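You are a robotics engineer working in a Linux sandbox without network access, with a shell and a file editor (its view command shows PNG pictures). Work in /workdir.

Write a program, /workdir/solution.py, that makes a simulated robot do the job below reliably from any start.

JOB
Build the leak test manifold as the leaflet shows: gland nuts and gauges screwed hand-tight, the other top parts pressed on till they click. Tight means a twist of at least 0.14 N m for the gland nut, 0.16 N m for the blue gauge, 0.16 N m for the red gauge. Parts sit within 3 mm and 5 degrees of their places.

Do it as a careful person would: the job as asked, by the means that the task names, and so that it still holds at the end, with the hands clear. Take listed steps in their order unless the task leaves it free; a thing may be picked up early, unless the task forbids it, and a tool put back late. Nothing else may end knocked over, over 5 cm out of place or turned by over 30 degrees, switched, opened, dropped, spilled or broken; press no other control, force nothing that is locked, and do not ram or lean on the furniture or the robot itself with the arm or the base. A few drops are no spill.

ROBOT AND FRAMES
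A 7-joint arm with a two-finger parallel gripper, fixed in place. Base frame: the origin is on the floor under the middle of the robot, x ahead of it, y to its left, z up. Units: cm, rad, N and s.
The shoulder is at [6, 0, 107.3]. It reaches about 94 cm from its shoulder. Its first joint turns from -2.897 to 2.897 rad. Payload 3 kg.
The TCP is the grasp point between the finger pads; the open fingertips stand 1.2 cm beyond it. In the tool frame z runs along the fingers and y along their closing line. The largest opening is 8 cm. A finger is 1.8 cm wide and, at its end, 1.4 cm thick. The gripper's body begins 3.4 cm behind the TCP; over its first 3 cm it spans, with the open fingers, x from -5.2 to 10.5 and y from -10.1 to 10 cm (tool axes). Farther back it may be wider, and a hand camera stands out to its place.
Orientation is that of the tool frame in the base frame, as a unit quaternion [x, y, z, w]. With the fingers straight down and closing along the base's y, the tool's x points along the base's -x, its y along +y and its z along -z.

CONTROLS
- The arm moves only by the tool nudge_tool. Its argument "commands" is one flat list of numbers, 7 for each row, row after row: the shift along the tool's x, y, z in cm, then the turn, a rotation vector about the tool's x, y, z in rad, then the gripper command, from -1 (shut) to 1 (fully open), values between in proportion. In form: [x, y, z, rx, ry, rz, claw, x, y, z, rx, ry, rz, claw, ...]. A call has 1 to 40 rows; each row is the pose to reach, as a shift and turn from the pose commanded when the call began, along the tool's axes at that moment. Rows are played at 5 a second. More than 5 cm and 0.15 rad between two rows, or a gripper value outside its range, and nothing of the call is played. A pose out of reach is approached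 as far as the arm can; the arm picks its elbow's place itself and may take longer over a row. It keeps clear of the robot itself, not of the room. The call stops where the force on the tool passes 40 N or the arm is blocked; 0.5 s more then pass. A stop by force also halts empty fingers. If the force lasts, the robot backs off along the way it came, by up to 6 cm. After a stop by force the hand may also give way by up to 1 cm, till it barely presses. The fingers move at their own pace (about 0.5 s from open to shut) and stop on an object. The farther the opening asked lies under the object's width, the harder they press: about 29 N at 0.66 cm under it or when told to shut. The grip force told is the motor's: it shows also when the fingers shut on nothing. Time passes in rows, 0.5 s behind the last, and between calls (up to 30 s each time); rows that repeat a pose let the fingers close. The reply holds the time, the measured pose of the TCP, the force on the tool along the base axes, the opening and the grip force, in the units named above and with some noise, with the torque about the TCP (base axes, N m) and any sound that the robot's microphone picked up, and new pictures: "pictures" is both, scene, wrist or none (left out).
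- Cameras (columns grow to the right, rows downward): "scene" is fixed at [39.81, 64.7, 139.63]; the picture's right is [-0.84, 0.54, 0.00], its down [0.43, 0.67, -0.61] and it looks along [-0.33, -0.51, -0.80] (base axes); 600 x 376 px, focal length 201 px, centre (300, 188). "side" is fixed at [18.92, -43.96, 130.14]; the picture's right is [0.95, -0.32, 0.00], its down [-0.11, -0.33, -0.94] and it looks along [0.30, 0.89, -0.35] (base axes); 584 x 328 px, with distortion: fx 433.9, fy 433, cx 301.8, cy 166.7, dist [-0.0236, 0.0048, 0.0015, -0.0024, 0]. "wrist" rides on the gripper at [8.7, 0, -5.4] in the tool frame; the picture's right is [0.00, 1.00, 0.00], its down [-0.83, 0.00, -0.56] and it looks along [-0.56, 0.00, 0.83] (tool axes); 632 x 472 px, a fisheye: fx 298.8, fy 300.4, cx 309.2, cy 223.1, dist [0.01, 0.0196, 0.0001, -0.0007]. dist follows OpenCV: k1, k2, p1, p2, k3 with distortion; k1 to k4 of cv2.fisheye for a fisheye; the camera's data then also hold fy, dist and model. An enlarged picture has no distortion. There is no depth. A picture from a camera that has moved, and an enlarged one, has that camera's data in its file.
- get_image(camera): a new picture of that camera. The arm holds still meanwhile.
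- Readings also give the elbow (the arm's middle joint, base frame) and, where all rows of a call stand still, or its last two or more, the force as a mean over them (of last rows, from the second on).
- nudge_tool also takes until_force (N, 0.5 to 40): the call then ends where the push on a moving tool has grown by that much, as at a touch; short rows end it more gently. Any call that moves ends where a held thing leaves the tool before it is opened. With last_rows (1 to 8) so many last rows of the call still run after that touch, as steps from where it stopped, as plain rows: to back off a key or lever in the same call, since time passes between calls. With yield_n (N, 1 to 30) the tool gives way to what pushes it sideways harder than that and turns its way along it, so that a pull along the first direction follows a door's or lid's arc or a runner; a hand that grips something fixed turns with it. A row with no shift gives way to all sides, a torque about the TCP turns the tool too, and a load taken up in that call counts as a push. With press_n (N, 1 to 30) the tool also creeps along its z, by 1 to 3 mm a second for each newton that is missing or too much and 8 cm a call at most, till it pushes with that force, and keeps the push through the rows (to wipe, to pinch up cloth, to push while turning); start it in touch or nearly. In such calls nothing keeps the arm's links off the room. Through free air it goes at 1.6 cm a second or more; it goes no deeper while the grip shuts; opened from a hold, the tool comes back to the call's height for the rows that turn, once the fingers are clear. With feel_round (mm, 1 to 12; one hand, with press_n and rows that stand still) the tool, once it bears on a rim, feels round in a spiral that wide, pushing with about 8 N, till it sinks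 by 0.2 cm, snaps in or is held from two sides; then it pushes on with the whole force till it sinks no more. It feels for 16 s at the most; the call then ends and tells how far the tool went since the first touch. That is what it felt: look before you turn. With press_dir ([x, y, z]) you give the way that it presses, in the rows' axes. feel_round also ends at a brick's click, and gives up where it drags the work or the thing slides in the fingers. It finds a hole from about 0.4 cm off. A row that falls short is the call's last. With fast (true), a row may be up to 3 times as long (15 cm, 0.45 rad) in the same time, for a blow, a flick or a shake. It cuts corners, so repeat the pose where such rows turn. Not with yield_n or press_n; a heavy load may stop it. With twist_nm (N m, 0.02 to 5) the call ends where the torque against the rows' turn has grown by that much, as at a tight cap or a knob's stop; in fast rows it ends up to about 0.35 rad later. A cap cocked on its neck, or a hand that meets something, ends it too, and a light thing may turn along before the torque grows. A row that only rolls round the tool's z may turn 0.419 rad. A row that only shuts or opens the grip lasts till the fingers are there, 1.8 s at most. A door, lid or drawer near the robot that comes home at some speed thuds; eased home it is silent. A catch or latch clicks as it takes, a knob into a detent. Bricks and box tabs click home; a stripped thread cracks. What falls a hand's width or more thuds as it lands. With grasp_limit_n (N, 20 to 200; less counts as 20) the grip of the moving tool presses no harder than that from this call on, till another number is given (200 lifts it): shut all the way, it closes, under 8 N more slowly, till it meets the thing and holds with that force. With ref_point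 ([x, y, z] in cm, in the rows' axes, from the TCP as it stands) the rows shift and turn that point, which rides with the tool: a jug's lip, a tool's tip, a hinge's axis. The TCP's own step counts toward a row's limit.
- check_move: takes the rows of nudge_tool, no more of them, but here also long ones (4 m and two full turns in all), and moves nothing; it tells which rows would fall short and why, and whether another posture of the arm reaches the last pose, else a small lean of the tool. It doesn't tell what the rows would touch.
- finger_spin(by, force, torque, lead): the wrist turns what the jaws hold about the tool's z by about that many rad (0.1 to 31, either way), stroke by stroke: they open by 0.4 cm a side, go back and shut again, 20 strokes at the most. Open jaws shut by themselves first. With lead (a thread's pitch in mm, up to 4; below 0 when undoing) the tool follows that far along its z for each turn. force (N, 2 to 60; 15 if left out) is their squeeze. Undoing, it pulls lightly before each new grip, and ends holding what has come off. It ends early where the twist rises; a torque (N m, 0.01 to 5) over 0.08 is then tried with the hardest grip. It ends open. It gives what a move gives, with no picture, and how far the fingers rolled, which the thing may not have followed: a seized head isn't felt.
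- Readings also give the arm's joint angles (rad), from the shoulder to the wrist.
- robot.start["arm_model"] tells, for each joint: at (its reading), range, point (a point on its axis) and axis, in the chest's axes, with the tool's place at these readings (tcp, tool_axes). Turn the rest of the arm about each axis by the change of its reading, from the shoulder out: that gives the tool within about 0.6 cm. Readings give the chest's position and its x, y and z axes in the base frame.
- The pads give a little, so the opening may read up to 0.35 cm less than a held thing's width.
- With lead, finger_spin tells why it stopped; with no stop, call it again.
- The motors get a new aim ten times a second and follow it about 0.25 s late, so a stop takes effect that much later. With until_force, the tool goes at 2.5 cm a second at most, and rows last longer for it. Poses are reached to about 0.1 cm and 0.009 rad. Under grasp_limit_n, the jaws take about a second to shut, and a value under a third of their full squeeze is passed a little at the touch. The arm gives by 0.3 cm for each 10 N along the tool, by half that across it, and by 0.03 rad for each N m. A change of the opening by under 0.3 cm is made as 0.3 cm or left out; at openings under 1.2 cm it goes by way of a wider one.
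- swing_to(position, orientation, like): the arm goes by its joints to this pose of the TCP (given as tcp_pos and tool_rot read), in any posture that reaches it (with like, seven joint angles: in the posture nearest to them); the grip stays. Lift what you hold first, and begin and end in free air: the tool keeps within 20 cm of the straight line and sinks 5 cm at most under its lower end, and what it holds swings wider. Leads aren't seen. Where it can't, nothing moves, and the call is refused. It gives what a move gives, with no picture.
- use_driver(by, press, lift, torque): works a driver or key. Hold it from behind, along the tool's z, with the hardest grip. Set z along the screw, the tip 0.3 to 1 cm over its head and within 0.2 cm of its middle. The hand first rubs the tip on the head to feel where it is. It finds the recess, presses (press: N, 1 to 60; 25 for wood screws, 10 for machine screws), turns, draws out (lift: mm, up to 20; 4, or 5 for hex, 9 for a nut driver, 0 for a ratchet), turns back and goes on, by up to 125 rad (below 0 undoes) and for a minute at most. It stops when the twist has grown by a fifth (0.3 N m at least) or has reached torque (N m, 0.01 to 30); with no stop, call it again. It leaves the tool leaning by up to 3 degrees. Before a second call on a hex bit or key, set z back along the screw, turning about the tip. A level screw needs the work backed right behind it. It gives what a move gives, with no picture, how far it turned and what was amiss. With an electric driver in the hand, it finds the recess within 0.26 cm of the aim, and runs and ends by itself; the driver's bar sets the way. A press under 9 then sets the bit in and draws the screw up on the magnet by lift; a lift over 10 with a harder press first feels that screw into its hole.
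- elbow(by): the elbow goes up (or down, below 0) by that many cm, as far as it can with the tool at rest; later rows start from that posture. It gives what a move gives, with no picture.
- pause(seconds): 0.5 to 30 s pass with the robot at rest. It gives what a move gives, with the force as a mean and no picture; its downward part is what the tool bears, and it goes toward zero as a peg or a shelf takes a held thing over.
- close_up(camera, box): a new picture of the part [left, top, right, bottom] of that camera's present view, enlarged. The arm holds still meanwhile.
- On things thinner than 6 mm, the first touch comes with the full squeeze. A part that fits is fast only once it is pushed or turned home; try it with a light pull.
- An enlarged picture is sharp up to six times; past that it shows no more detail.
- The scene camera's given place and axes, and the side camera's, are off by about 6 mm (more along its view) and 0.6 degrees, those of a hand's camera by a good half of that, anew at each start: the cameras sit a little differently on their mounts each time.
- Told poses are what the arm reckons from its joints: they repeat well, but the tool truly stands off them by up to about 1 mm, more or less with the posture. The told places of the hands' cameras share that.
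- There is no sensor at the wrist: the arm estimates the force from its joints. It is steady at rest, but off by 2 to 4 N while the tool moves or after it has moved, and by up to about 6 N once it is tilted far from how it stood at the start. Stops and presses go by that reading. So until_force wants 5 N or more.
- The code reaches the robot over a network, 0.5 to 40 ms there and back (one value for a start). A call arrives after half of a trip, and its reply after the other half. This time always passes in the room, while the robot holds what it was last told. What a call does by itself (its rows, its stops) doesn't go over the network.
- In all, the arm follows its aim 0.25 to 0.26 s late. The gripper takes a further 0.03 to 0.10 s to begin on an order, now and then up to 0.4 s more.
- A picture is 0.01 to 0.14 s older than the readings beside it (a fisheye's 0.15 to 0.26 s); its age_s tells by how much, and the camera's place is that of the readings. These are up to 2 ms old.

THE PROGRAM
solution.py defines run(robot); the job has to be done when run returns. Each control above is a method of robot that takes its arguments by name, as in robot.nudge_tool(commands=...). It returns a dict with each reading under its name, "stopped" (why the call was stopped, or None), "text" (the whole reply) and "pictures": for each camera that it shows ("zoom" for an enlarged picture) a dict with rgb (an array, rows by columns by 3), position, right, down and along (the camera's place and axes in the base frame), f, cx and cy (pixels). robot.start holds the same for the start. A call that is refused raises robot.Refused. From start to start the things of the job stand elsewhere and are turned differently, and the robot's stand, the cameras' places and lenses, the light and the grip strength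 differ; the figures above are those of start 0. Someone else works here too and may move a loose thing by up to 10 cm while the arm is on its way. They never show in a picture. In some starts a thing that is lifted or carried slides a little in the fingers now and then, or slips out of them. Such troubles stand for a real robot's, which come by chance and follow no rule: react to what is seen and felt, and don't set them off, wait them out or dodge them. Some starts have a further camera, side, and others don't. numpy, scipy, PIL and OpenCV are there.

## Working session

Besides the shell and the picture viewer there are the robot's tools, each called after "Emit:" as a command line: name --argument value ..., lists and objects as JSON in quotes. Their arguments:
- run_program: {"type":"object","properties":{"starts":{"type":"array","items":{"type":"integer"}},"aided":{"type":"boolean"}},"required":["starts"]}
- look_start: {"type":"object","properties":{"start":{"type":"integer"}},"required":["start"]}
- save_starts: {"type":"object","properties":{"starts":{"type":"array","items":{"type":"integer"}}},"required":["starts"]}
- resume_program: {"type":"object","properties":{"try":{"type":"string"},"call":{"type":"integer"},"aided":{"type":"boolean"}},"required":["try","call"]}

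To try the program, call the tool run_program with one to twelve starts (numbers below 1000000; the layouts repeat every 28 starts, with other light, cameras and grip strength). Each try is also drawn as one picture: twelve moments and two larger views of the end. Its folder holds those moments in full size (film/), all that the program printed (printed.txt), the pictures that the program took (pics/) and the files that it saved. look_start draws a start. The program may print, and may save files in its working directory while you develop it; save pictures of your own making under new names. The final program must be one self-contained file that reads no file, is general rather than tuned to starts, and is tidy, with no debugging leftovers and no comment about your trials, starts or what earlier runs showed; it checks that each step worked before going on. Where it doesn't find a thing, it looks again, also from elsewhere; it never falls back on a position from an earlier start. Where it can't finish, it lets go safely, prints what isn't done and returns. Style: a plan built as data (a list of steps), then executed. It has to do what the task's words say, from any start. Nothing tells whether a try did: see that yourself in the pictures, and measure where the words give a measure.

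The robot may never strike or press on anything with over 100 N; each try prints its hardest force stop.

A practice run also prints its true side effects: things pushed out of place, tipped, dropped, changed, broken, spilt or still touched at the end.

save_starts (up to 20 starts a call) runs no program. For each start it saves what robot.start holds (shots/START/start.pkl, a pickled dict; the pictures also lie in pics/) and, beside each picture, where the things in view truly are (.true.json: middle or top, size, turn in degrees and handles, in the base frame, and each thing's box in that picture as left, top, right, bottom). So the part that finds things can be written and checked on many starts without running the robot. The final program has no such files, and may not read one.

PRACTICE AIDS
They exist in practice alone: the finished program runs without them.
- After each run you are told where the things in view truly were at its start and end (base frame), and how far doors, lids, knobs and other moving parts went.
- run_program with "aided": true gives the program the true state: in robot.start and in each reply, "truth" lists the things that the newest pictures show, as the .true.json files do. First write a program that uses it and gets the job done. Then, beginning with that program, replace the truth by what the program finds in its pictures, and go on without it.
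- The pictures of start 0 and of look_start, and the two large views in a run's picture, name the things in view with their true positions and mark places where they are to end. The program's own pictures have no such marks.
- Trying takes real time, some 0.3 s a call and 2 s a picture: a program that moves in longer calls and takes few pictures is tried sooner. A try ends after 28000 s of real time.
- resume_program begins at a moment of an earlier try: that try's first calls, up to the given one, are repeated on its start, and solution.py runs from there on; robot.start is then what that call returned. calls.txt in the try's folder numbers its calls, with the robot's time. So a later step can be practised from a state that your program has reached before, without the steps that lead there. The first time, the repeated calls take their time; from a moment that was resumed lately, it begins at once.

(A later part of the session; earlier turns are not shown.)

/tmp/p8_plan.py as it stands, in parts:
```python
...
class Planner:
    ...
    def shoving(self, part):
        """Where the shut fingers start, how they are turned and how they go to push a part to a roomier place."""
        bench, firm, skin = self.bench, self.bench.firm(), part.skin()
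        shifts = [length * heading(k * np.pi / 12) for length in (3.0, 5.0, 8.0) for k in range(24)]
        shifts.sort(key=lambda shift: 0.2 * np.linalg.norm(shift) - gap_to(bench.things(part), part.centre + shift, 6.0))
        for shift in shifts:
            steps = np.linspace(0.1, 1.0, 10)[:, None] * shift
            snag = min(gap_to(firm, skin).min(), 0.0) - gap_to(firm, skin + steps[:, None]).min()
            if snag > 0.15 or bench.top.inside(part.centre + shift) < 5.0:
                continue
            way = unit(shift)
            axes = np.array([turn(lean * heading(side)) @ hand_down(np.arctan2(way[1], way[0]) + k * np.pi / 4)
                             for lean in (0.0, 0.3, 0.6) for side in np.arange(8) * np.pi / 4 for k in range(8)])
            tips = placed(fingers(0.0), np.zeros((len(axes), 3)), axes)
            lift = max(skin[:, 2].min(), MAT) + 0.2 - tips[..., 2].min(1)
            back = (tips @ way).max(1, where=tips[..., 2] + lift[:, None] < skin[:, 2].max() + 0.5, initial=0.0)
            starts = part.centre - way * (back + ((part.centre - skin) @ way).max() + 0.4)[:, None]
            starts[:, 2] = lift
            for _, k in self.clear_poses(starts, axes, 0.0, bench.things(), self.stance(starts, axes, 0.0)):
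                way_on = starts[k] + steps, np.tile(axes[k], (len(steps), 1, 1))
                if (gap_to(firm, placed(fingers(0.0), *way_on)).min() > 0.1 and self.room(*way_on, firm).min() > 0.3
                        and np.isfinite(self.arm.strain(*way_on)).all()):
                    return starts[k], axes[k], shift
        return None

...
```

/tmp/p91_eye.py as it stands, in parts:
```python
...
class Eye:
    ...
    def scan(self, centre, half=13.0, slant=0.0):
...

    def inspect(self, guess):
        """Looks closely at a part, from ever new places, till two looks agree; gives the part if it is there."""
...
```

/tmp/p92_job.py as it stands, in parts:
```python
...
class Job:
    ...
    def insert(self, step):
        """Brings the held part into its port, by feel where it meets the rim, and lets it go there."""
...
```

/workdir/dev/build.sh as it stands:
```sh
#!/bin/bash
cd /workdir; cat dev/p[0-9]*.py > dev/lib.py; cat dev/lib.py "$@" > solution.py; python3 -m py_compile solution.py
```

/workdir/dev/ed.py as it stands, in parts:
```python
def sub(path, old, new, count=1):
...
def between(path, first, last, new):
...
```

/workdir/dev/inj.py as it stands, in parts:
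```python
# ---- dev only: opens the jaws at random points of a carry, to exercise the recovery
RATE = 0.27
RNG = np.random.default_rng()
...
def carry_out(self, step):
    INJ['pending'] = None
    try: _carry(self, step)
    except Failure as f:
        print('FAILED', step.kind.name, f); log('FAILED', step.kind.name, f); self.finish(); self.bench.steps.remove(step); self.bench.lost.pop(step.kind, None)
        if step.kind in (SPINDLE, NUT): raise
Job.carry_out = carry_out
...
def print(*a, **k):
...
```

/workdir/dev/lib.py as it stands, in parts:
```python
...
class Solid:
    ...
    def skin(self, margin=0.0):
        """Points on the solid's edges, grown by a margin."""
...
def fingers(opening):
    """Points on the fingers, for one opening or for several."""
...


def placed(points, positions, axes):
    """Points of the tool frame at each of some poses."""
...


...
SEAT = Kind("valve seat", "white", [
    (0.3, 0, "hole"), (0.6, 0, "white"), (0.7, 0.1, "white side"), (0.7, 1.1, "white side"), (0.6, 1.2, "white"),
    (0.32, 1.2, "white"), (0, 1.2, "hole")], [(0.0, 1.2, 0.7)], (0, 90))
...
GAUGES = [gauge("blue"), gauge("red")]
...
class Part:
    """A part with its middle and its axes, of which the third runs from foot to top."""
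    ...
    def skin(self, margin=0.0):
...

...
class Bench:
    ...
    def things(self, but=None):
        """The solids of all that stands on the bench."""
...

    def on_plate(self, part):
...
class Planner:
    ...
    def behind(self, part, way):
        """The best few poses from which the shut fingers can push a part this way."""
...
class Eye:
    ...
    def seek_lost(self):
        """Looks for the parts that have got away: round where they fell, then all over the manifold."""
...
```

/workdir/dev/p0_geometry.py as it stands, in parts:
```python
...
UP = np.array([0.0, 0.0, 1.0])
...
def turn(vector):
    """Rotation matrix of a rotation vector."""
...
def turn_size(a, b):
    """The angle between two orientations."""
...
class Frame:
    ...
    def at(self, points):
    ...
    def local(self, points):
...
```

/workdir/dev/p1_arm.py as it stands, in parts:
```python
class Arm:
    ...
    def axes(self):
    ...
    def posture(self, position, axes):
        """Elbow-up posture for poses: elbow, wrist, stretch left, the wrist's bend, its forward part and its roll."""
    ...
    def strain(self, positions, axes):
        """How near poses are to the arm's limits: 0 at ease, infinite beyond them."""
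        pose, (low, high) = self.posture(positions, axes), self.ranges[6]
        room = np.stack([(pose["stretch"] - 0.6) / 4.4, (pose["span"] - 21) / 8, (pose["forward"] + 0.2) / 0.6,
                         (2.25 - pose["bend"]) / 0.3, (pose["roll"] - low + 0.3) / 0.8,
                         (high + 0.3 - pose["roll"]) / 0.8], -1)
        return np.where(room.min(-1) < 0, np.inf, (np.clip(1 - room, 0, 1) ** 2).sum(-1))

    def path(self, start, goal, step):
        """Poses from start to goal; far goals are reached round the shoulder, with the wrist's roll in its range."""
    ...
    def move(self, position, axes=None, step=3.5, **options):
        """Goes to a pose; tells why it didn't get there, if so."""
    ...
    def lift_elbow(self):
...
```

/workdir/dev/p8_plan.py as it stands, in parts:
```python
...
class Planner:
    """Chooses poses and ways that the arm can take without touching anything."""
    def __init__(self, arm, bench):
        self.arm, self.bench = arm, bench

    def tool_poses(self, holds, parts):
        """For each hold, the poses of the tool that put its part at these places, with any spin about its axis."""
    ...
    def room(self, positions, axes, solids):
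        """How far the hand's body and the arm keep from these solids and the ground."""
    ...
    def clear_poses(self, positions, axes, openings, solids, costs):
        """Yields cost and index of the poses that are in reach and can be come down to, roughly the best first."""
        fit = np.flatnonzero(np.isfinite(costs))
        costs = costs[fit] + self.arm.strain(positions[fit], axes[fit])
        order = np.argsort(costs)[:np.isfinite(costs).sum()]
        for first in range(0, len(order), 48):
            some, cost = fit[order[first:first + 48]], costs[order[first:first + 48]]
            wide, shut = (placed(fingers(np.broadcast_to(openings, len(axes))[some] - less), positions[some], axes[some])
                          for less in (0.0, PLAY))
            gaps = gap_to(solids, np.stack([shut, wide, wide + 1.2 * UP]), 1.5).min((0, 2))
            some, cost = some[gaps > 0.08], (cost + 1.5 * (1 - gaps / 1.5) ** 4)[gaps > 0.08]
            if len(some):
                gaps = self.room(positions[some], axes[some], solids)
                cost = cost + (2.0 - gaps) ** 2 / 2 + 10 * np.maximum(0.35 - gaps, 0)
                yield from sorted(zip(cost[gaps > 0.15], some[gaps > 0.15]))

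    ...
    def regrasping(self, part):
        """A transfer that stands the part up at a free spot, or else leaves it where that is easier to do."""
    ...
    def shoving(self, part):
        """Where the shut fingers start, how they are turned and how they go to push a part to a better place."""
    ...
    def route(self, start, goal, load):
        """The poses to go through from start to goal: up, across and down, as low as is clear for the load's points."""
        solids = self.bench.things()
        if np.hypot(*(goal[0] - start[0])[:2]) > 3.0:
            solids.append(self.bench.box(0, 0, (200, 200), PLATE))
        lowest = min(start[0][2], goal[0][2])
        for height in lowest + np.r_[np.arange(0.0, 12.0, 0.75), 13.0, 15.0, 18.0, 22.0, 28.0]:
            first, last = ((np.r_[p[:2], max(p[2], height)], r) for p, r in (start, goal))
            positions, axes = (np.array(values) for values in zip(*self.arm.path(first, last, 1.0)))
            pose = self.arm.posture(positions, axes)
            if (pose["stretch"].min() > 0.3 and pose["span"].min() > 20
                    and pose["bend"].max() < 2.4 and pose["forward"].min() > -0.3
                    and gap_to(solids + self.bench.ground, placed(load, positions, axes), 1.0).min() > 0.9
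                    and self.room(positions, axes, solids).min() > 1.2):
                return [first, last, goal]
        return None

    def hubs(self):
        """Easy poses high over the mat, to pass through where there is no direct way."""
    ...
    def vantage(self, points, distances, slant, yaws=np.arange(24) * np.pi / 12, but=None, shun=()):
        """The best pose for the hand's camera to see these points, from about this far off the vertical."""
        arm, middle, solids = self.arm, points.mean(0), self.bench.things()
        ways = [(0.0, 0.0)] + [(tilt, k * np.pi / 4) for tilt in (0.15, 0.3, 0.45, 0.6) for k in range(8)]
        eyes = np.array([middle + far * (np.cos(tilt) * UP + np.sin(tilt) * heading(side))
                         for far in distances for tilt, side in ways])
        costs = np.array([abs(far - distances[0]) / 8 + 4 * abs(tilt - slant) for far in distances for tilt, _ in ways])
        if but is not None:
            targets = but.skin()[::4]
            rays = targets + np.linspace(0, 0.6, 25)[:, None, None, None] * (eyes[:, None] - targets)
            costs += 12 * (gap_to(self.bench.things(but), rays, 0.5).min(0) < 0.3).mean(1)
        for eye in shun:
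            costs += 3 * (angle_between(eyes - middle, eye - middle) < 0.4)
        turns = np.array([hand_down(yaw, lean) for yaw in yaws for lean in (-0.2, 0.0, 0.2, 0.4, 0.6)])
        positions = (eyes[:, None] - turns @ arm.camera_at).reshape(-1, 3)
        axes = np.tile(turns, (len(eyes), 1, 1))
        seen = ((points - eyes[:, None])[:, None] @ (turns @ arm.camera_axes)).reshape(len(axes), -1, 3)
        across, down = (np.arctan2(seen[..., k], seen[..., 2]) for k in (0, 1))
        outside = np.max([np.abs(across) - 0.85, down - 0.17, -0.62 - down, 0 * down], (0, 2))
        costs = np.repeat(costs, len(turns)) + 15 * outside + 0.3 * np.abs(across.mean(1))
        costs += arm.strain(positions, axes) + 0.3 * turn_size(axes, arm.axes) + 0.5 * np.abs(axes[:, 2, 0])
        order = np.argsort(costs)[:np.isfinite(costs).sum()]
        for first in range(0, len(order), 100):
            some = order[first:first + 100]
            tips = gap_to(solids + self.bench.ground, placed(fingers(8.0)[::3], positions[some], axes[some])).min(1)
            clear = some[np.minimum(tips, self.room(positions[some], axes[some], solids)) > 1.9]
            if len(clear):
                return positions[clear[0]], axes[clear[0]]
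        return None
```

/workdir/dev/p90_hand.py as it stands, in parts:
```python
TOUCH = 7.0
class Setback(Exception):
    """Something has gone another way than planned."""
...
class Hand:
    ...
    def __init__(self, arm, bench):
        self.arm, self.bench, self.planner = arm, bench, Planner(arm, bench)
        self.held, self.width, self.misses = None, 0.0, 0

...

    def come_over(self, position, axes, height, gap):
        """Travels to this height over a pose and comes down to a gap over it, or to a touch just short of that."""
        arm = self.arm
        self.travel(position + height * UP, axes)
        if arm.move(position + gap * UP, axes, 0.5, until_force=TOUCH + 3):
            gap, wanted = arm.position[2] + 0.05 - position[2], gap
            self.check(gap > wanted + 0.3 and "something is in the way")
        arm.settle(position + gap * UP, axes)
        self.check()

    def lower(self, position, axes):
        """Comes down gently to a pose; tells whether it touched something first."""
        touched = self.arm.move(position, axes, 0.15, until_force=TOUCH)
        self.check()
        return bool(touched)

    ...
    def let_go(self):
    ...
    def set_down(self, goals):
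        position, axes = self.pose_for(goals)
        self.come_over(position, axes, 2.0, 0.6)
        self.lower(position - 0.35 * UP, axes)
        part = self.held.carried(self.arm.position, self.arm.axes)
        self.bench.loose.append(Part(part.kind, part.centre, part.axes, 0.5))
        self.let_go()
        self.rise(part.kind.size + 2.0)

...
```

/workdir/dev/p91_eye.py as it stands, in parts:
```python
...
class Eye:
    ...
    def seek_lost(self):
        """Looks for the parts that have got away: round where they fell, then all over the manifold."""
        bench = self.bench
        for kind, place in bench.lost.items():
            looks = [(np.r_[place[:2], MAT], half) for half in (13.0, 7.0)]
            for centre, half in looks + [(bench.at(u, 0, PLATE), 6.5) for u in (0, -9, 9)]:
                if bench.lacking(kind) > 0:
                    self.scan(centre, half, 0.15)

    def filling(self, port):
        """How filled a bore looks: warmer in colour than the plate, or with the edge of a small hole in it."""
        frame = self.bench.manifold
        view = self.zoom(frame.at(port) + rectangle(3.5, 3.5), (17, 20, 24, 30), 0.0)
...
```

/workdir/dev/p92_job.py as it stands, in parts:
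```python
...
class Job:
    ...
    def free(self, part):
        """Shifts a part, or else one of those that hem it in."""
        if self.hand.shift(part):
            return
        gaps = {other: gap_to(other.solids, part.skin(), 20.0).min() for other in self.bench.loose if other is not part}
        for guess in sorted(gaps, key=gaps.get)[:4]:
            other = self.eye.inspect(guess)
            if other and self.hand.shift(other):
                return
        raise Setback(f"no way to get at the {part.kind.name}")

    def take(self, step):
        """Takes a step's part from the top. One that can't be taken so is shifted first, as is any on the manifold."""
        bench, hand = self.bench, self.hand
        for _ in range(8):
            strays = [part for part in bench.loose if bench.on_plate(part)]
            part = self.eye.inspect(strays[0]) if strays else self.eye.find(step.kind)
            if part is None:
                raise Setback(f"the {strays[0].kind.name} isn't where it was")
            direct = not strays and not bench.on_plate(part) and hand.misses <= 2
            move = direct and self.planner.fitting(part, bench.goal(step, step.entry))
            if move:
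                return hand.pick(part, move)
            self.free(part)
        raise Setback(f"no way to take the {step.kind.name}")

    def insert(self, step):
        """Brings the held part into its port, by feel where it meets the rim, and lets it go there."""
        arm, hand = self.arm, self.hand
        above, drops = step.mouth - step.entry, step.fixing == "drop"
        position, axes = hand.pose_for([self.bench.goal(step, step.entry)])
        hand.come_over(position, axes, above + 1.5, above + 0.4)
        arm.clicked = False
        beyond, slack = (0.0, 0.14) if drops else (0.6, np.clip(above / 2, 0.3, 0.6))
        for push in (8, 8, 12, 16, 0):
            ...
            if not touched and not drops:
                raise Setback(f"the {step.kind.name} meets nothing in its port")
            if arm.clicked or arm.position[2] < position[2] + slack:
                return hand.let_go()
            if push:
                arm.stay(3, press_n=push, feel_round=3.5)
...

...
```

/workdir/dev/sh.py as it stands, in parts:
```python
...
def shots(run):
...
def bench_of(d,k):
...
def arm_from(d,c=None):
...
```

```bash
cd /workdir && python - <<'E'
import sys; sys.path.insert(0,'dev')
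from ed import sub, between
sub('p1_arm.py', """(np.clip(1 - room, 0, 1) ** 2).sum(-1))""", """np.clip(1 - room, 0, 1) ** 2 @ [1, 3, 1, 1, 1, 1])""")
sub('p8_plan.py', """        self.arm, self.bench = arm, bench

    def tool_poses""", '''        self.arm, self.bench, self.shunned = arm, bench, []

    def effort(self, positions, axes):
        """The arm's strain at these poses; those like one that it has failed to get to cost more."""
        return self.arm.strain(positions, axes) + sum(
            4.0 * (np.linalg.norm(positions - position, axis=1) < 8.0) * (turn_size(axes, turned) < 0.3)
            for position, turned in self.shunned)

    def tool_poses''')
sub('p8_plan.py', "costs = costs[fit] + self.arm.strain(positions[fit], axes[fit])", "costs = costs[fit] + self.effort(positions[fit], axes[fit])")
sub('p8_plan.py', "costs += arm.strain(positions, axes) + 0.3 * turn_size", "costs += self.effort(positions, axes) + 0.3 * turn_size")
sub('p8_plan.py', "placed(load, positions, axes), 1.0).min() > 0.9", "placed(load, positions, axes), 1.5).min() > 1.2")
between('p90_hand.py', "        self.held, self.width, self.misses = None", "    def come_over(", '''        self.held, self.width, self.misses, self.aim = None, 0.0, 0, (arm.position, arm.axes)

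    def check(self, stopped=None):
        """Makes sure that a move has ended as planned, and that what was held still is, in the same way."""
        width = self.arm.state["width"]
        if self.held is not None and width < 0.3:
            kind, self.held = self.held.kind, None
            self.bench.lost[kind] = self.arm.position
            raise Setback(f"the {kind.name} has slipped out")
        if self.held is not None and abs(width - self.width) > 0.6:
            self.width = width
            raise Setback(f"the {self.held.kind.name} has shifted in the fingers")
        if stopped:
            self.planner.shunned.append(self.aim)
            raise Setback(stopped)

    def travel(self, position, axes):
        """Goes up, across and down to a pose, if need be by way of a place over the mat."""
        arm, planner, self.aim = self.arm, self.planner, (position, axes)
        load = fingers(arm.opening) if self.held is None else np.vstack([fingers(self.width), self.held.skin()])
        here = arm.position, arm.axes
        legs = planner.route(here, self.aim, load)
        for hub in [] if legs else planner.hubs():
            first, second = planner.route(here, hub, load), planner.route(hub, self.aim, load)
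            if first and second:
                legs = first + second
                break
        self.check(not legs and "no free way for the arm")
        for p, r in legs:
            if np.linalg.norm(p - arm.position) > 0.3 or turn_size(r, arm.axes) > 0.02:
                self.check(arm.move(p, r))
        if arm.state["elbow"][2] < arm.posture(position, axes)["elbow"][2] - 4.0:
            self.check(arm.lift_elbow())

''')
sub('p90_hand.py', """        self.come_over(position, axes, 2.0, 0.6)
        self.lower(position - 0.35 * UP, axes)
""", """        self.travel(position + 2.5 * UP, axes)
        if not self.lower(position + 0.6 * UP, axes, 0.5):
            self.lower(position - 0.35 * UP, axes)
""")
sub('p90_hand.py', """    def lower(self, position, axes):""", """    def lower(self, position, axes, step=0.15):""")
sub('p90_hand.py', "axes, 0.15, until_force=TOUCH)", "axes, step, until_force=TOUCH)")
sub('p91_eye.py', """                    self.scan(centre, half, 0.15)
""", """                    self.scan(centre, half, 0.15)
                    for guess in [part for part in bench.loose if bench.on_plate(part) or part.quality < 0.35]:
                        if guess.kind is kind:
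                            self.inspect(guess)
""")
sub('p92_job.py', "for guess in sorted(gaps, key=gaps.get)[:4]:\n            other = self.eye.inspect(guess)", "for guess in sorted(gaps, key=gaps.get)[:4]:\n            other = gaps[guess] < 7.0 and self.eye.inspect(guess)")
sub('p92_job.py', """                raise Setback(f"the {strays[0].kind.name} isn't where it was")
""", """                continue
""")
sub('p92_job.py', """            if arm.clicked or arm.position[2] < position[2] + slack:
                return hand.let_go()
""", """            off = arm.position - position
            if np.hypot(*off[:2]) > 0.65 or off[2] > above + 0.25:
                break
            if arm.clicked or off[2] < slack:
                return hand.let_go()
""")
E
dev/build.sh dev/dbg.py; python dev/t51.py | tail -1 | cut -c1-50; cat > dev/t55.py <<'E'
from sh import *
import time
d=shots('028_start23'); b,c=bench_of(d,1); arm=arm_from(d,c); pl=Planner(arm,b)
part=[p for p in b.loose if p.kind is SEAT and b.manifold.local(p.centre)[1]>5][0]
m=pl.regrasping(part); print(m and (np.degrees(m.grip.pitch),m.cost,pl.room(m.position[None],m.axes[None],b.things(part)),arm.posture(m.position,m.axes)['stretch']))
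m=pl.shoving(part); print(m and (b.manifold.local(m[0]),m[2]@b.manifold.axes))
d=shots('028_start20'); b,c=bench_of(d,13); arm=arm_from(d,c); pl=Planner(arm,b)
b.loose=[p for p in b.loose if p.kind is not GAUGES[1]]
for uv in ((7.1,13.6),(2.3,12.6),(-2.7,12),(-6.8,12),(-18,10)):
    part=Part(GAUGES[1],b.at(*uv,86.18),turn([np.pi,0,0]),.6); b.loose.append(part); t=time.time()
    m=pl.regrasping(part); print(uv,m and (np.degrees(m.grip.pitch),m.cost,np.degrees(m.goals[0].tilt)),end=' ')
    m=pl.shoving(part); print(m and (m[2]@b.manifold.axes),round(time.time()-t,1)); b.loose.pop()
E
python dev/t55.py; python dev/t45.py 2>&1 | tail -45 | cut -c1-150
```

```text
       [ 0.28, -0.28, -0.92]]), array([-1.29, -4.8
(np.float64(10.0), np.float64(4.340185772086546), array([0.36]), np.float64(0.632276830815286))
(array([-2.15,  9.27, -1.82]), array([ 4.83, -1.29,  0.  ]))
(7.1, 13.6) (np.float64(175.0), np.float64(2.7531089657668817), np.float64(180.0)) [ 2.12 -2.12  0.  ] 4.6
(2.3, 12.6) (np.float64(175.0), np.float64(2.742077752251205), np.float64(180.0)) [ 4.83 -1.3   0.  ] 4.1
(-2.7, 12) (np.float64(-180.0), np.float64(3.00579210900417), np.float64(180.0)) [ 4.83 -1.3   0.  ] 4.0
(-6.8, 12) (np.float64(-175.0), np.float64(6.125714247217426), np.float64(180.0)) [ 2.6 -1.5  0. ] 3.9
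(-18, 10) (np.float64(150.0), np.float64(10.048889004758323), np.float64(89.99999999999999)) [-4.   -6.93  0.  ] 3.3
7 valve seat 90 S(p59 c8 lean30/39 t20) FIT2 5s
7 valve spindle 97 L(p95 c13 lean2/5 t97) S(p55 c10 drop0.3 lean32/55 t9) FIT0 5s
7 gland nut 90 S(p-55 c4 lean35/27 t27) FIT1 1s
7 gland nut 180 L(p150 c12 drop0.3 lean29/60 t89) S(p-55 c4 lean34/27 t27) FIT1 3s
7 gauze strainer 90 L(p-90 c4 lean0/0 t89) S(p65 c3 lean24/48 t16) FIT1 4s
7 gauze strainer 180 L(p-119 c9 lean60/30 t89) S(p65 c3 lean24/48 t16) FIT1 3s
7 safety vent 90 S(p59 c4 lean30/59 t0) FIT0 0s
7 safety vent 180 L(p-119 c9 lean60/30 t89) S(p59 c4 lean30/59 t0) FIT0 2s
7 sight ring 90 S(p-45 c3 lean45/15 t29) FIT1 0s
7 sight ring 180 L(p150 c8 lean29/60 t89) S(p-59 c3 lean29/30 t29) FIT1 3s
7 blue gauge 46 S(p35 c1 lean11/34 t0) FIT0 0s
7 blue gauge 90 S(p-40 c2 lean50/40 t0) FIT0 0s
7 blue gauge 180 L(p-125 c6 lean54/38 t89) S(p50 c3 lean40/50 t0) FIT0 3s
7 blue coupler 90 S(p65 c3 lean25/65 t0) FIT0 1s
7 blue handwheel 45 S(p-20 c1 lean25/19 t0) FIT0 1s
7 blue handwheel 90 L(p-85 c6 lean5/5 t89) S(p-45 c3 lean45/27 t17) FIT0 6s
7 blue handwheel 180 L(p150 c10 lean29/60 t89) S(p-45 c3 lean45/27 t17) FIT0 5s
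13 valve seat 90 S(p70 c8 drop0.3 lean20/49 t20) FIT2 5s
13 valve spindle 97 L(p-100 c11 lean3/2 t97) S(p55 c9 drop0.3 lean32/54 t9) FIT0 5s
13 gland nut 90 S(p-45 c4 lean45/17 t27) FIT1 0s
13 gland nut 180 L(p145 c16 lean34/55 t89) L(p-80 c7 lean11/11 t89) S(p-45 c4 lean45/17 t27) FIT1 6s
13 gauze strainer 90 S(p-45 c3 lean45/28 t16) FIT1 0s
13 gauze strainer 180 L(p-119 c9 lean60/30 t89) S(p65 c4 lean25/48 t16) FIT1 3s
13 safety vent 90 L(p-85 c5 lean4/4 t89) S(p59 c3 lean29/59 t0) FIT0 3s
13 safety vent 180 L(p-119 c9 lean60/30 t89) S(p59 c3 lean30/59 t0) FIT0 3s
13 sight ring 90 S(p59 c3 lean30/30 t29) FIT1 0s
13 sight ring 180 L(p150 c13 drop0.7 lean29/60 t89) S(p-55 c3 lean35/25 t29) FIT1 3s
13 blue gauge 46 FIT1 0s
13 blue gauge 90 S(p59 c4 lean30/59 t0) FIT0 0s
13 blue gauge 180 L(p-125 c8 lean54/35 t89) S(p65 c4 lean25/65 t0) FIT0 4s
13 blue coupler 90 S(p65 c4 lean25/65 t0) FIT0 0s
13 blue handwheel 45 FIT2 0s
13 blue handwheel 90 S(p70 c5 lean20/52 t17) FIT0 1s
13 blue handwheel 180 L(p150 c10 lean29/60 t90) S(p-45 c3 lean45/27 t17) FIT0 7s
```

```bash
cd /workdir && sed -i 's/if step.kind in (SPINDLE, NUT): raise/if step.kind in (SEAT, SPINDLE, NUT): raise/; s/^RATE = 0.27/RATE = 0.22/' dev/inj.py && dev/build.sh dev/dbg.py dev/inj.py
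```

```text
(no output)
```

Emit:
run_program --starts '[27,47,48,51,31,39,34,36]' --aided true

```text
start 27: the program ran to its end; ended at 2330 s after 1139 calls; force stops 0; side effects: none; picture: runs/029_start27/film.png
truly, at the start (base frame, cm): valve seat middle [21.6, 66.5, 84.8], turned -128.0 degrees; valve spindle middle [36.1, 21.1, 85.9], turned -40.0 degrees; valve seat middle [26.4, 40.6, 84.8], turned 26.0 degrees; valve spindle middle [15.4, 48.2, 85.9], turned 32.0 degrees; valve seat middle [36.1, 59.0, 84.8], turned 59.0 degrees; valve spindle middle [26.7, 28.0, 85.9], turned -93.0 degrees; gauze strainer middle [10.8, 58.0, 85.3], turned -123.0 degrees; gland nut middle [7.2, 54.6, 84.9], turned -129.0 degrees; gland nut middle [18.3, 54.1, 84.9], turned 20.0 degrees; gland nut middle [25.1, 61.8, 84.9], turned -50.0 degrees; sight ring middle [29.7, 37.5, 84.9], turned -29.0 degrees; safety vent middle [24.5, 35.5, 84.9], turned 45.0 degrees; blue gauge middle [50.8, 37.2, 86.4], turned -40.0 degrees; red gauge middle [35.7, 31.6, 86.4], turned -86.0 degrees; blue coupler middle [47.6, 48.1, 85.4], turned -87.0 degrees; red coupler middle [20.6, 39.2, 85.5], turned 28.0 degrees
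truly, at the end (base frame, cm): valve seat middle [28.8, 51.4, 87.4], turned -129.0 degrees; valve spindle middle [35.1, 45.1, 89.7], turned -20.0 degrees; valve seat middle [35.2, 45.1, 87.4], turned 36.0 degrees; valve spindle middle [41.5, 38.7, 89.7], turned 31.0 degrees; valve seat middle [41.5, 38.7, 87.4], turned 70.0 degrees; valve spindle middle [28.8, 51.4, 89.7], turned -96.0 degrees; gauze strainer middle [39.1, 49.0, 87.9], turned -85.0 degrees; gland nut middle [28.8, 51.4, 89.3], turned -129.0 degrees; gland nut middle [41.5, 38.7, 89.3], turned 39.0 degrees; gland nut middle [35.1, 45.0, 89.3], turned -46.0 degrees; sight ring middle [35.1, 46.0, 90.8], turned -24.0 degrees; safety vent middle [38.3, 41.9, 89.6], turned 80.0 degrees; blue gauge middle [35.0, 53.1, 89.9], turned -21.0 degrees; red gauge middle [43.2, 44.9, 89.9], turned -117.0 degrees; blue coupler middle [31.1, 57.0, 90.9], turned -173.0 degrees; red coupler middle [47.1, 41.0, 90.9], turned 170.0 degrees
FAILED sight ring no sight ring is to be seen
FAILED yellow handwheel there were too many setbacks
The manifold is built.

start 47: the program ran to its end; ended at 2126 s after 1035 calls; force stops 0; side effects: tm wheel on the floor; picture: runs/029_start47/film.png
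truly, at the start (base frame, cm): valve seat middle [45.2, 63.9, 84.8], turned -146.0 degrees; valve spindle middle [38.5, 36.9, 85.9], turned 116.0 degrees; valve seat middle [52.1, 41.1, 84.8], turned 168.0 degrees; valve spindle middle [49.2, 44.5, 85.9], turned 78.0 degrees; valve seat middle [66.1, 62.5, 84.8], turned 167.0 degrees; valve spindle middle [40.9, 65.7, 85.9], turned -86.0 degrees; gauze strainer middle [53.3, 69.9, 85.3], turned -33.0 degrees; gland nut middle [42.5, 44.4, 84.9], turned -132.0 degrees; gland nut middle [49.8, 58.7, 84.9], turned -17.0 degrees; gland nut middle [59.4, 63.4, 84.9], turned 178.0 degrees; sight ring middle [67.0, 56.4, 84.9], turned -27.0 degrees; blue gauge middle [62.6, 15.7, 86.4], turned -169.0 degrees; red gauge middle [46.5, 30.3, 86.4], turned -29.0 degrees; blue coupler middle [42.3, 49.5, 85.4], turned 171.0 degrees; red coupler middle [48.9, 49.2, 85.5], turned -157.0 degrees; blue handwheel middle [50.2, 64.3, 85.2], turned -167.0 degrees
truly, at the end (base frame, cm): valve seat middle [56.7, 42.0, 87.4], turned -146.0 degrees; valve spindle middle [56.7, 33.0, 89.7], turned 115.0 degrees; valve seat middle [56.7, 51.0, 87.4], turned 175.0 degrees; valve spindle middle [56.7, 42.0, 89.7], turned 75.0 degrees; valve seat middle [56.7, 33.0, 87.4], turned -53.0 degrees; valve spindle middle [56.7, 51.0, 89.7], turned -86.0 degrees; gauze strainer middle [62.3, 42.0, 87.9], turned -117.0 degrees; gland nut middle [56.7, 42.0, 89.3], turned -139.0 degrees; gland nut middle [56.7, 33.0, 89.3], turned -17.0 degrees; gland nut middle [56.7, 51.0, 89.3], turned 90.0 degrees; sight ring middle [62.3, 42.0, 89.3], turned -119.0 degrees; safety vent middle [56.7, 37.5, 89.6], turned 156.0 degrees; blue gauge middle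 [62.3, 47.8, 89.9], turned -165.0 degrees; red gauge middle [62.3, 36.2, 89.9], turned -21.0 degrees; blue coupler middle [62.3, 53.3, 90.9], turned 32.0 degrees; red coupler middle [62.3, 30.7, 90.9], turned 49.0 degrees
FAILED red handwheel no red handwheel is to be seen
The manifold is built.

start 48: the program ran to its end; ended at 1594 s after 726 calls; force stops 0; side effects: none; picture: runs/029_start48/film.png
truly, at the start (base frame, cm): valve seat middle [41.5, 51.6, 84.8], turned -96.0 degrees; valve spindle middle [54.5, 67.1, 85.9], turned 127.0 degrees; valve seat middle [60.7, 62.8, 84.8], turned -26.0 degrees; valve spindle middle [42.9, 30.2, 85.9], turned 152.0 degrees; valve seat middle [55.0, 61.9, 84.8], turned 125.0 degrees; valve spindle middle [63.8, 41.0, 85.9], turned 78.0 degrees; gauze strainer middle [43.6, 55.2, 85.3], turned -117.0 degrees; gland nut middle [44.6, 45.3, 84.9], turned -167.0 degrees; gland nut middle [38.6, 66.1, 84.9], turned 39.0 degrees; gland nut middle [45.2, 72.2, 84.9], turned -13.0 degrees; sight ring middle [37.8, 45.8, 84.9], turned -132.0 degrees; safety vent middle [59.1, 9.9, 84.7], turned 94.0 degrees; blue gauge middle [36.3, 35.3, 86.4], turned -112.0 degrees; red gauge middle [55.4, 24.6, 86.0], turned 35.0 degrees; blue coupler middle [31.9, 53.0, 85.4], turned 134.0 degrees; red coupler middle [49.1, 62.7, 85.5], turned -8.0 degrees
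truly, at the end (base frame, cm): valve seat middle [51.7, 33.0, 87.4], turned -107.0 degrees; valve spindle middle [51.7, 33.0, 89.7], turned 122.0 degrees; valve seat middle [51.7, 42.0, 87.4], turned -48.0 degrees; valve spindle middle [51.7, 42.0, 89.7], turned 158.0 degrees; valve seat middle [51.7, 51.0, 87.4], turned 125.0 degrees; valve spindle middle [51.7, 51.0, 89.7], turned 77.0 degrees; gauze strainer middle [57.3, 42.0, 87.9], turned -35.0 degrees; gland nut middle [51.7, 42.0, 89.3], turned -174.0 degrees; gland nut middle [51.7, 51.0, 89.3], turned 42.0 degrees; gland nut middle [51.7, 33.0, 89.3], turned -80.0 degrees; sight ring middle [57.3, 42.0, 89.3], turned -129.0 degrees; safety vent middle [51.7, 37.5, 89.6], turned -83.0 degrees; blue gauge middle [57.3, 47.8, 89.9], turned -115.0 degrees; red gauge middle [57.3, 36.2, 89.9], turned 88.0 degrees; blue coupler middle [57.3, 53.3, 90.9], turned 120.0 degrees; red coupler middle [57.3, 30.7, 90.9], turned 127.0 degrees
The manifold is built.

start 51: the program ran to its end; ended at 4509 s after 2469 calls; force stops 0; side effects: none; picture: runs/029_start51/film.png
truly, at the start (base frame, cm): valve seat middle [73.1, 59.5, 84.8], turned -96.0 degrees; valve spindle middle [64.5, 37.1, 85.9], turned -127.0 degrees; valve spindle middle [53.3, 52.1, 85.9], turned 155.0 degrees; valve seat middle [64.5, 14.4, 84.8], turned -112.0 degrees; valve spindle middle [59.3, 28.4, 85.9], turned 22.0 degrees; gauze strainer middle [62.3, 47.1, 85.3], turned 163.0 degrees; gland nut middle [62.8, 58.8, 84.9], turned -22.0 degrees; gland nut middle [66.3, 29.2, 84.9], turned 120.0 degrees; gland nut middle [56.0, 7.2, 84.9], turned -146.0 degrees; sight ring middle [56.0, 34.3, 84.9],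 turned -97.0 degrees; safety vent middle [79.1, 2.5, 84.9], turned -49.0 degrees; blue gauge middle [74.3, 15.6, 86.4], turned -168.0 degrees; red gauge middle [84.7, 13.0, 86.2], turned 178.0 degrees; blue coupler middle [69.5, 48.7, 85.4], turned 178.0 degrees; red coupler middle [82.6, 19.9, 85.5], turned -97.0 degrees; blue handwheel middle [57.0, 58.3, 85.2], turned 102.0 degrees
truly, at the end (base frame, cm): valve seat middle [71.7, 32.0, 87.4], turned -97.0 degrees; valve spindle middle [71.7, 41.0, 89.7], turned -129.0 degrees; valve spindle middle [71.7, 23.0, 89.7], turned 153.0 degrees; valve seat middle [71.7, 41.0, 87.4], turned -115.0 degrees; valve spindle middle [71.7, 32.0, 89.7], turned 22.0 degrees; gauze strainer middle [77.3, 32.0, 87.9], turned 164.0 degrees; gland nut middle [71.7, 23.0, 89.3], turned -42.0 degrees; gland nut middle [71.7, 41.0, 89.3], turned 113.0 degrees; gland nut middle [71.7, 32.0, 89.3], turned -150.0 degrees; sight ring middle [77.3, 32.0, 89.3], turned -97.0 degrees; safety vent middle [71.7, 27.5, 89.6], turned 119.0 degrees; blue gauge middle [60.2, 29.6, 86.0], turned 150.0 degrees; red gauge middle [77.3, 26.2, 89.9], turned -140.0 degrees; blue coupler middle [61.9, 51.3, 86.5], turned -158.0 degrees; red coupler middle [77.3, 20.7, 90.9], turned 131.0 degrees; blue handwheel middle [71.7, 41.0, 91.0], turned 103.0 degrees
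FAILED blue gauge there were too many setbacks
FAILED blue coupler there were too many setbacks
The manifold is built.

start 31: the program ran to its end; ended at 1636 s after 743 calls; force stops 0; side effects: none; picture: runs/029_start31/film.png
truly, at the start (base frame, cm): valve seat middle [-0.3, 55.6, 84.8], turned -86.0 degrees; valve spindle middle [23.5, 59.2, 85.9], turned -31.0 degrees; valve seat middle [-3.1, 75.2, 84.8], turned -51.0 degrees; valve spindle middle [27.9, 40.3, 85.9], turned -151.0 degrees; valve seat middle [5.7, 49.7, 84.8], turned 48.0 degrees; valve spindle middle [7.6, 43.0, 85.9], turned -148.0 degrees; gauze strainer middle [-11.3, 58.1, 85.3], turned 136.0 degrees; gland nut middle [-13.3, 66.1, 84.9], turned 10.0 degrees; gland nut middle [3.1, 46.7, 84.9], turned -57.0 degrees; gland nut middle [15.0, 66.6, 84.9], turned 169.0 degrees; sight ring middle [-3.9, 67.2, 84.9], turned 7.0 degrees; safety vent middle [28.2, 53.1, 84.9], turned 160.0 degrees; blue gauge middle [38.4, 44.8, 86.4], turned -73.0 degrees; red gauge middle [21.1, 22.8, 86.4], turned 160.0 degrees; blue coupler middle [-6.0, 59.5, 85.4], turned 106.0 degrees; red coupler middle [-3.6, 47.3, 85.5], turned -129.0 degrees
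truly, at the end (base frame, cm): valve seat middle [20.3, 45.8, 87.4], turned -84.0 degrees; valve spindle middle [7.6, 58.5, 89.7], turned -30.0 degrees; valve seat middle [13.9, 52.1, 87.4], turned -52.0 degrees; valve seat middle [7.5, 58.4, 87.4], turned 48.0 degrees; valve spindle middle [20.3, 45.7, 89.7], turned -148.0 degrees; gauze strainer middle [17.9, 56.1, 87.9], turned 136.0 degrees; gland nut middle [7.6, 58.5, 89.3], turned 3.0 degrees; gland nut middle [13.9, 52.1, 89.3], turned -57.0 degrees; gland nut middle [20.3, 45.7, 89.3], turned 170.0 degrees; sight ring middle [6.8, 63.3, 89.3], turned 2.0 degrees; safety vent middle [17.1, 48.9, 89.6], turned 70.0 degrees; blue gauge middle [13.8, 60.2, 89.9], turned -56.0 degrees; red gauge middle [22.0, 52.0, 89.9], turned 168.0 degrees; blue coupler middle [9.9, 64.1, 90.9], turned -169.0 degrees; red coupler middle [25.9, 48.1, 90.9], turned 159.0 degrees; blue handwheel middle [7.6, 58.5, 91.0], turned -28.0 degrees
FAILED sight ring no sight ring is to be seen
The manifold is built.

start 39: the program ran to its end; ended at 1597 s after 747 calls; force stops 0; side effects: none; picture: runs/029_start39/film.png
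truly, at the start (base frame, cm): valve seat middle [17.1, 42.9, 84.8], turned 71.0 degrees; valve spindle middle [23.4, 34.4, 85.9], turned -34.0 degrees; valve seat middle [67.2, 52.6, 84.8], turned 50.0 degrees; valve spindle middle [38.2, 33.3, 85.9], turned 15.0 degrees; valve seat middle [62.7, 52.6, 84.8], turned 134.0 degrees; valve spindle middle [45.7, 43.5, 85.9], turned -41.0 degrees; gauze strainer middle [28.7, 23.3, 85.3], turned -118.0 degrees; gland nut middle [20.5, 38.5, 84.9], turned -101.0 degrees; gland nut middle [30.3, 34.6, 84.9], turned -122.0 degrees; gland nut middle [29.6, 16.9, 84.9], turned 1.0 degrees; sight ring middle [25.9, 27.0, 84.9], turned -127.0 degrees; safety vent middle [68.6, 57.6, 84.9], turned 132.0 degrees; blue gauge middle [51.0, 62.3, 86.4], turned -96.0 degrees; red gauge middle [56.9, 48.0, 86.4], turned -98.0 degrees; blue coupler middle [39.2, 22.3, 85.4], turned -10.0 degrees; red coupler middle [35.1, 28.0, 85.5], turned -7.0 degrees
truly, at the end (base frame, cm): valve spindle middle [33.4, 42.9, 89.7], turned -36.0 degrees; valve seat middle [46.2, 55.7, 87.4], turned 115.0 degrees; valve spindle middle [46.2, 55.7, 89.7], turned 14.0 degrees; valve seat middle [33.5, 42.9, 87.4], turned 138.0 degrees; valve spindle middle [39.8, 49.3, 89.7], turned -35.0 degrees; gauze strainer middle [35.9, 53.2, 87.9], turned -118.0 degrees; gland nut middle [39.8, 49.3, 89.3], turned -112.0 degrees; gland nut middle [33.4, 42.9, 89.3], turned -122.0 degrees; gland nut middle [46.2, 55.6, 89.3], turned 0.0 degrees; sight ring middle [35.9, 53.2, 89.3], turned -126.0 degrees; safety vent middle [43.0, 52.5, 89.6], turned 101.0 degrees; blue gauge middle [31.7, 49.1, 89.9], turned -88.0 degrees; red gauge middle [40.0, 57.3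, 89.9], turned 12.0 degrees; blue coupler middle [27.9, 45.3, 90.9], turned 167.0 degrees; red coupler middle [43.8, 61.2, 90.9], turned -63.0 degrees; blue handwheel middle [33.4, 42.9, 91.0], turned 116.0 degrees
The manifold is built.

start 34: the program ran to its end; ended at 2252 s after 1061 calls; force stops 0; side effects: none; picture: runs/029_start34/film.png
truly, at the start (base frame, cm): valve seat middle [56.1, 63.9, 84.8], turned 133.0 degrees; valve spindle middle [47.8, 34.3, 85.9], turned -76.0 degrees; valve seat middle [55.1, 44.6, 84.8], turned 173.0 degrees; valve spindle middle [43.3, 18.1, 85.9], turned -11.0 degrees; valve seat middle [56.2, 54.3, 84.8], turned 71.0 degrees; valve spindle middle [57.6, 21.4, 85.9], turned -91.0 degrees; gauze strainer middle [52.4, 35.5, 85.3], turned 10.0 degrees; gland nut middle [52.1, 59.4, 84.9], turned -174.0 degrees; gland nut middle [49.5, 49.6, 84.9], turned -86.0 degrees; gland nut middle [45.1, 65.0, 84.9], turned 61.0 degrees; sight ring middle [66.6, 58.4, 84.9], turned -92.0 degrees; safety vent middle [57.8, 26.8, 85.0], turned -11.0 degrees; blue gauge middle [46.0, 12.2, 86.4], turned 118.0 degrees; red gauge middle [67.7, 20.0, 86.0], turned 71.0 degrees; blue coupler middle [72.8, 37.8, 85.4], turned -173.0 degrees; red coupler middle [66.3, 63.9, 85.5], turned 9.0 degrees
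truly, at the end (base frame, cm): valve seat middle [61.7, 37.0, 87.4], turned 149.0 degrees; valve spindle middle [61.7, 28.0, 89.7], turned -18.0 degrees; valve seat middle [61.7, 28.0, 87.4], turned 43.0 degrees; valve spindle middle [61.7, 46.0, 89.7], turned -13.0 degrees; valve seat middle [61.7, 46.0, 87.4], turned 72.0 degrees; valve spindle middle [61.7, 37.0, 89.7], turned -87.0 degrees; gauze strainer middle [67.3, 37.0, 87.9], turned 9.0 degrees; gland nut middle [61.7, 46.0, 89.3], turned -173.0 degrees; gland nut middle [61.7, 28.0, 89.3], turned -90.0 degrees; gland nut middle [61.7, 37.0, 89.3], turned 53.0 degrees; sight ring middle [67.3, 37.0, 89.3], turned -103.0 degrees; safety vent middle [61.7, 32.5, 89.6], turned 90.0 degrees; blue gauge middle [67.3, 42.8, 89.9], turned 124.0 degrees; red gauge middle [67.3, 31.2, 89.9], turned 25.0 degrees; blue coupler middle [67.3, 48.3, 90.9], turned -7.0 degrees; red coupler middle [67.3, 25.7, 90.9], turned -172.0 degrees
The manifold is built.

start 36: the program ran to its end; ended at 544 s after 301 calls; force stops 0; side effects: none; picture: runs/029_start36/film.png
truly, at the start (base frame, cm): valve seat middle [43.9, 56.5, 84.8], turned 152.0 degrees; valve spindle middle [50.9, 26.8, 85.9], turned -24.0 degrees; valve seat middle [45.8, 48.4, 84.8], turned -145.0 degrees; valve spindle middle [52.5, 8.8, 84.6], turned -33.0 degrees; valve seat middle [41.8, 67.6, 84.8], turned -43.0 degrees; valve spindle middle [66.3, 27.6, 85.9], turned 59.0 degrees; gauze strainer middle [50.9, 47.9, 85.3], turned -86.0 degrees; gland nut middle [56.8, 67.2, 84.9], turned -25.0 degrees; gland nut middle [38.1, 31.4, 84.9], turned -24.0 degrees; gland nut middle [41.3, 18.7, 84.9], turned -16.0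 degrees; sight ring middle [48.2, 70.0, 84.9], turned 20.0 degrees; safety vent middle [67.7, 42.6, 84.9], turned -56.0 degrees; blue gauge middle [71.5, 19.8, 86.6], turned -91.0 degrees; red gauge middle [62.2, 22.7, 86.0], turned -169.0 degrees; blue coupler middle [36.9, 54.2, 85.4], turned -165.0 degrees; red coupler middle [48.6, 40.8, 85.5], turned -158.0 degrees
truly, at the end (base frame, cm): valve seat middle [56.7, 42.0, 87.4], turned 151.0 degrees; valve spindle middle [56.7, 42.0, 89.7], turned -172.0 degrees; valve seat middle [56.7, 33.0, 87.4], turned -143.0 degrees; valve spindle middle [52.5, 8.8, 84.6], turned -33.0 degrees; valve seat middle [56.7, 51.0, 87.4], turned -40.0 degrees; valve spindle middle [56.7, 51.0, 89.7], turned 53.0 degrees; gauze strainer middle [50.9, 47.9, 85.3], turned -86.0 degrees; gland nut middle [56.8, 67.2, 84.9], turned -25.0 degrees; gland nut middle [38.1, 31.4, 84.9], turned -24.0 degrees; gland nut middle [41.3, 18.7, 84.9], turned -16.0 degrees; sight ring middle [48.2, 70.0, 84.9], turned 20.0 degrees; safety vent middle [67.7, 42.6, 84.9], turned -56.0 degrees; blue gauge middle [71.5, 19.8, 86.6], turned -91.0 degrees; red gauge middle [62.2, 22.7, 86.0], turned -169.0 degrees; blue coupler middle [36.9, 54.2, 85.4], turned -165.0 degrees; red coupler middle [48.4, 41.1, 85.5], turned 113.0 degrees
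FAILED valve spindle no valve spindle is to be seen
Not done, as no valve spindle is to be seen: gland nut, gland nut, gland nut, gauze strainer, safety vent, sight ring, blue gauge, red gauge, blue coupler, red coupler, blue handwheel, yellow handwheel, red handwheel
```

```bash
cd /workdir; grep -v "^     #" runs/029_start36/log.txt | awk 'NR<=3 || /== 5/{p=1} NR<=3||p&&/== 5/{q=1} {print}' | awk 'NR==3{print} /== 5/{p=1} p' | cut -c1-230 | head -30
```

```text
bearings [ 0.09  0.12 -0.51  0.01  0.    0.01] [59.48 42.01 88.6 ] 4.71 20 [('valve seat', '[32.5 -7.1] z84.70 tilt 90 q0.29'), ('gauze strainer', '[-1.3  6.6] z85.10 tilt 89 q0.17')] lacking [('valve seat', -1), ('valve spindle',
== 5 valve spindle call 217 clock 406.8 real 450
  inspect gauze strainer None at [-1.3  6.6] z85.10 tilt 89 q0.06  None
  inspect valve seat None at [32.5 -7.1] z84.70 tilt 90 q0.10  None
  inspect valve spindle None at [34.  -6.9] z84.65 tilt 95 q0.07  None
  scan [34.  -6.9] [] []
  inspect valve spindle None at [33.2 -6.9] z84.64 tilt 96 q0.15  None
  scan [33.2 -6.9] [] []
  inspect valve spindle None at [33.2 -7.1] z84.65 tilt 96 q0.13  None
  scan [33.2 -7.1] [] []
  scan [  0. -13.] 13.0 0.0 [] []
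  scan [0. 5.] 13.0 0.0 [] []
  scan [ 22. -13.] 13.0 0.0 [('valve spindle', 1)] []
  scan [22.  5.] 13.0 0.0 [] []
  !! the arm fell short
  no vantage
  scan [-22. -13.] 13.0 0.0 [] []
  !! the arm fell short
  no vantage
  scan [-22.   5.] 13.0 0.0 [] []
  !! the arm fell short
  no vantage
  scan [-26. -18.] 8.0 0.3 [] []
  !! the arm fell short
  no vantage
  scan [-13. -18.] 8.0 0.3 [] []
  scan [  0. -18.] 8.0 0.3 [] []
  scan [ 13. -18.] 8.0 0.3 [] []
  scan [ 26. -18.] 8.0 0.3 [] []
  scan [-26.  -7.] 8.0 0.3 [] []
```

```bash
cd /workdir && grep -v "^     #" runs/029_start51/log.txt | awk '/== 12 /,/== 13 /' | grep -vE "recover" | cut -c1-150 | head -34; echo ...; grep -v "^     #" runs/029_start51/log.txt | awk '/== 14 /,/== 15 /' | grep -vE "recover" | cut -c1-150 | head -14
```

```text
== 12 blue gauge call 565 clock 1166.8 real 1102
  inspect blue gauge [16.4 -0.1] z86.42 tilt 0 q0.67 moved 0.2  err [ 0.04 -0.05  0.02] tilt 0
  pick pitch 0 lean 0 cost 1.0 w 5.20 held [0.   0.   1.17] 
  set_down
  inspect blue gauge [  2.  -13.6] z86.40 tilt 0 q0.80 moved 0.1  err [ 0.02  0.01 -0.  ] tilt 0
  pick pitch 0 lean 0 cost 0.6 w 5.20 held [0.   0.   0.92] 
  set_down
  inspect blue gauge [  2.  -13.5] z86.38 tilt 0 q0.82 moved 0.1  err [ 0.03 -0.07 -0.02] tilt 0
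  pick pitch 0 lean 0 cost 0.6 w 5.20 held [0.   0.   0.92] 
  set_down
  inspect blue gauge [  2.1 -13.5] z86.40 tilt 0 q0.78 moved 2.0  err [ 0.1  -0.05  0.  ] tilt 0
  pick pitch 0 lean 0 cost 0.6 w 5.20 held [0.   0.   0.92] 
  set_down
  inspect blue gauge [  2.  -13.6] z86.42 tilt 0 q0.79 moved 0.1  err [-0.01 -0.    0.02] tilt 0
  pick pitch 0 lean 0 cost 0.6 w 5.20 held [0.   0.   0.92] 
  set_down
  inspect blue gauge [  2.  -13.4] z86.45 tilt 0 q0.84 moved 0.1  err [ 0.06 -0.07  0.05] tilt 0
  pick pitch 0 lean 0 cost 0.6 w 5.20 held [0.   0.   0.92] 
  set_down
  inspect blue gauge [  2.1 -13.5] z86.41 tilt 0 q0.78 moved 0.1  err [ 0.06 -0.07  0.01] tilt 0
  pick pitch 0 lean 0 cost 0.6 w 5.20 held [0.   0.   0.92] 
  set_down
  DROP blue gauge at [  2.  -13.5] height 2.5 tilt 0 
  !! the blue gauge has slipped out
  scan [  2.  -13.5] 13.0 0.15 [] []
  inspect blue gauge [  2.  -13.5] z86.38 tilt 0 q0.71 moved 0.1  err [ 0.07 -0.06 -0.02] tilt 0
  LANDED blue gauge at [  2.  -13.5] z 86.4 tilt 0 went 0.0
  pick pitch 0 lean 0 cost 0.6 w 5.20 held [0.   0.   0.92] 
  set_down
  inspect blue gauge [  1.9 -13.5] z86.39 tilt 0 q0.82 moved 0.1  err [ 0.07  0.03 -0.01] tilt 0
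  pick pitch 0 lean 0 cost 0.6 w 5.20 held [0.   0.   0.92] 
  set_down
  inspect blue gauge [  2.  -13.5] z86.40 tilt 0 q0.82 moved 0.0  err [0.06 0.01 0.  ] tilt 0
  pick pitch 0 lean 0 cost 0.6 w 5.20 held [0.   0.   0.92] 
...
== 14 blue coupler call 1491 clock 2722.1 real 2274
  inspect blue coupler [-16.7  -5. ] z85.40 tilt 90 q0.65 moved 0.1  err [ 0.06  0.03 -0.  ] tilt 90
  pick pitch 59 lean 30 cost 4.7 w 2.40 held [-1.27  0.    1.45] 
  set_down
  inspect blue coupler [-18.9 -12.6] z86.50 tilt 0 q0.65 moved 0.1  err [-0.03 -0.06  0.  ] tilt 0
  pick pitch 0 lean 0 cost 0.4 w 2.40 held [0.   0.   0.95] 
  set_down
  inspect blue coupler [-19.  -12.4] z86.50 tilt 0 q0.62 moved 0.1  err [ 0.09  0.04 -0.  ] tilt 0
  pick pitch 0 lean 0 cost 0.4 w 2.40 held [0.   0.   0.95] 
  set_down
  inspect blue coupler [-19.1 -12.6] z86.50 tilt 0 q0.64 moved 0.1  err [0.03 0.04 0.  ] tilt 0
  pick pitch 0 lean 0 cost 0.4 w 2.40 held [0.   0.   0.95] 
  set_down
  inspect blue coupler [-19.  -12.5] z86.51 tilt 0 q0.65 moved 0.1  err [-0.   -0.04  0.01] tilt 0
```

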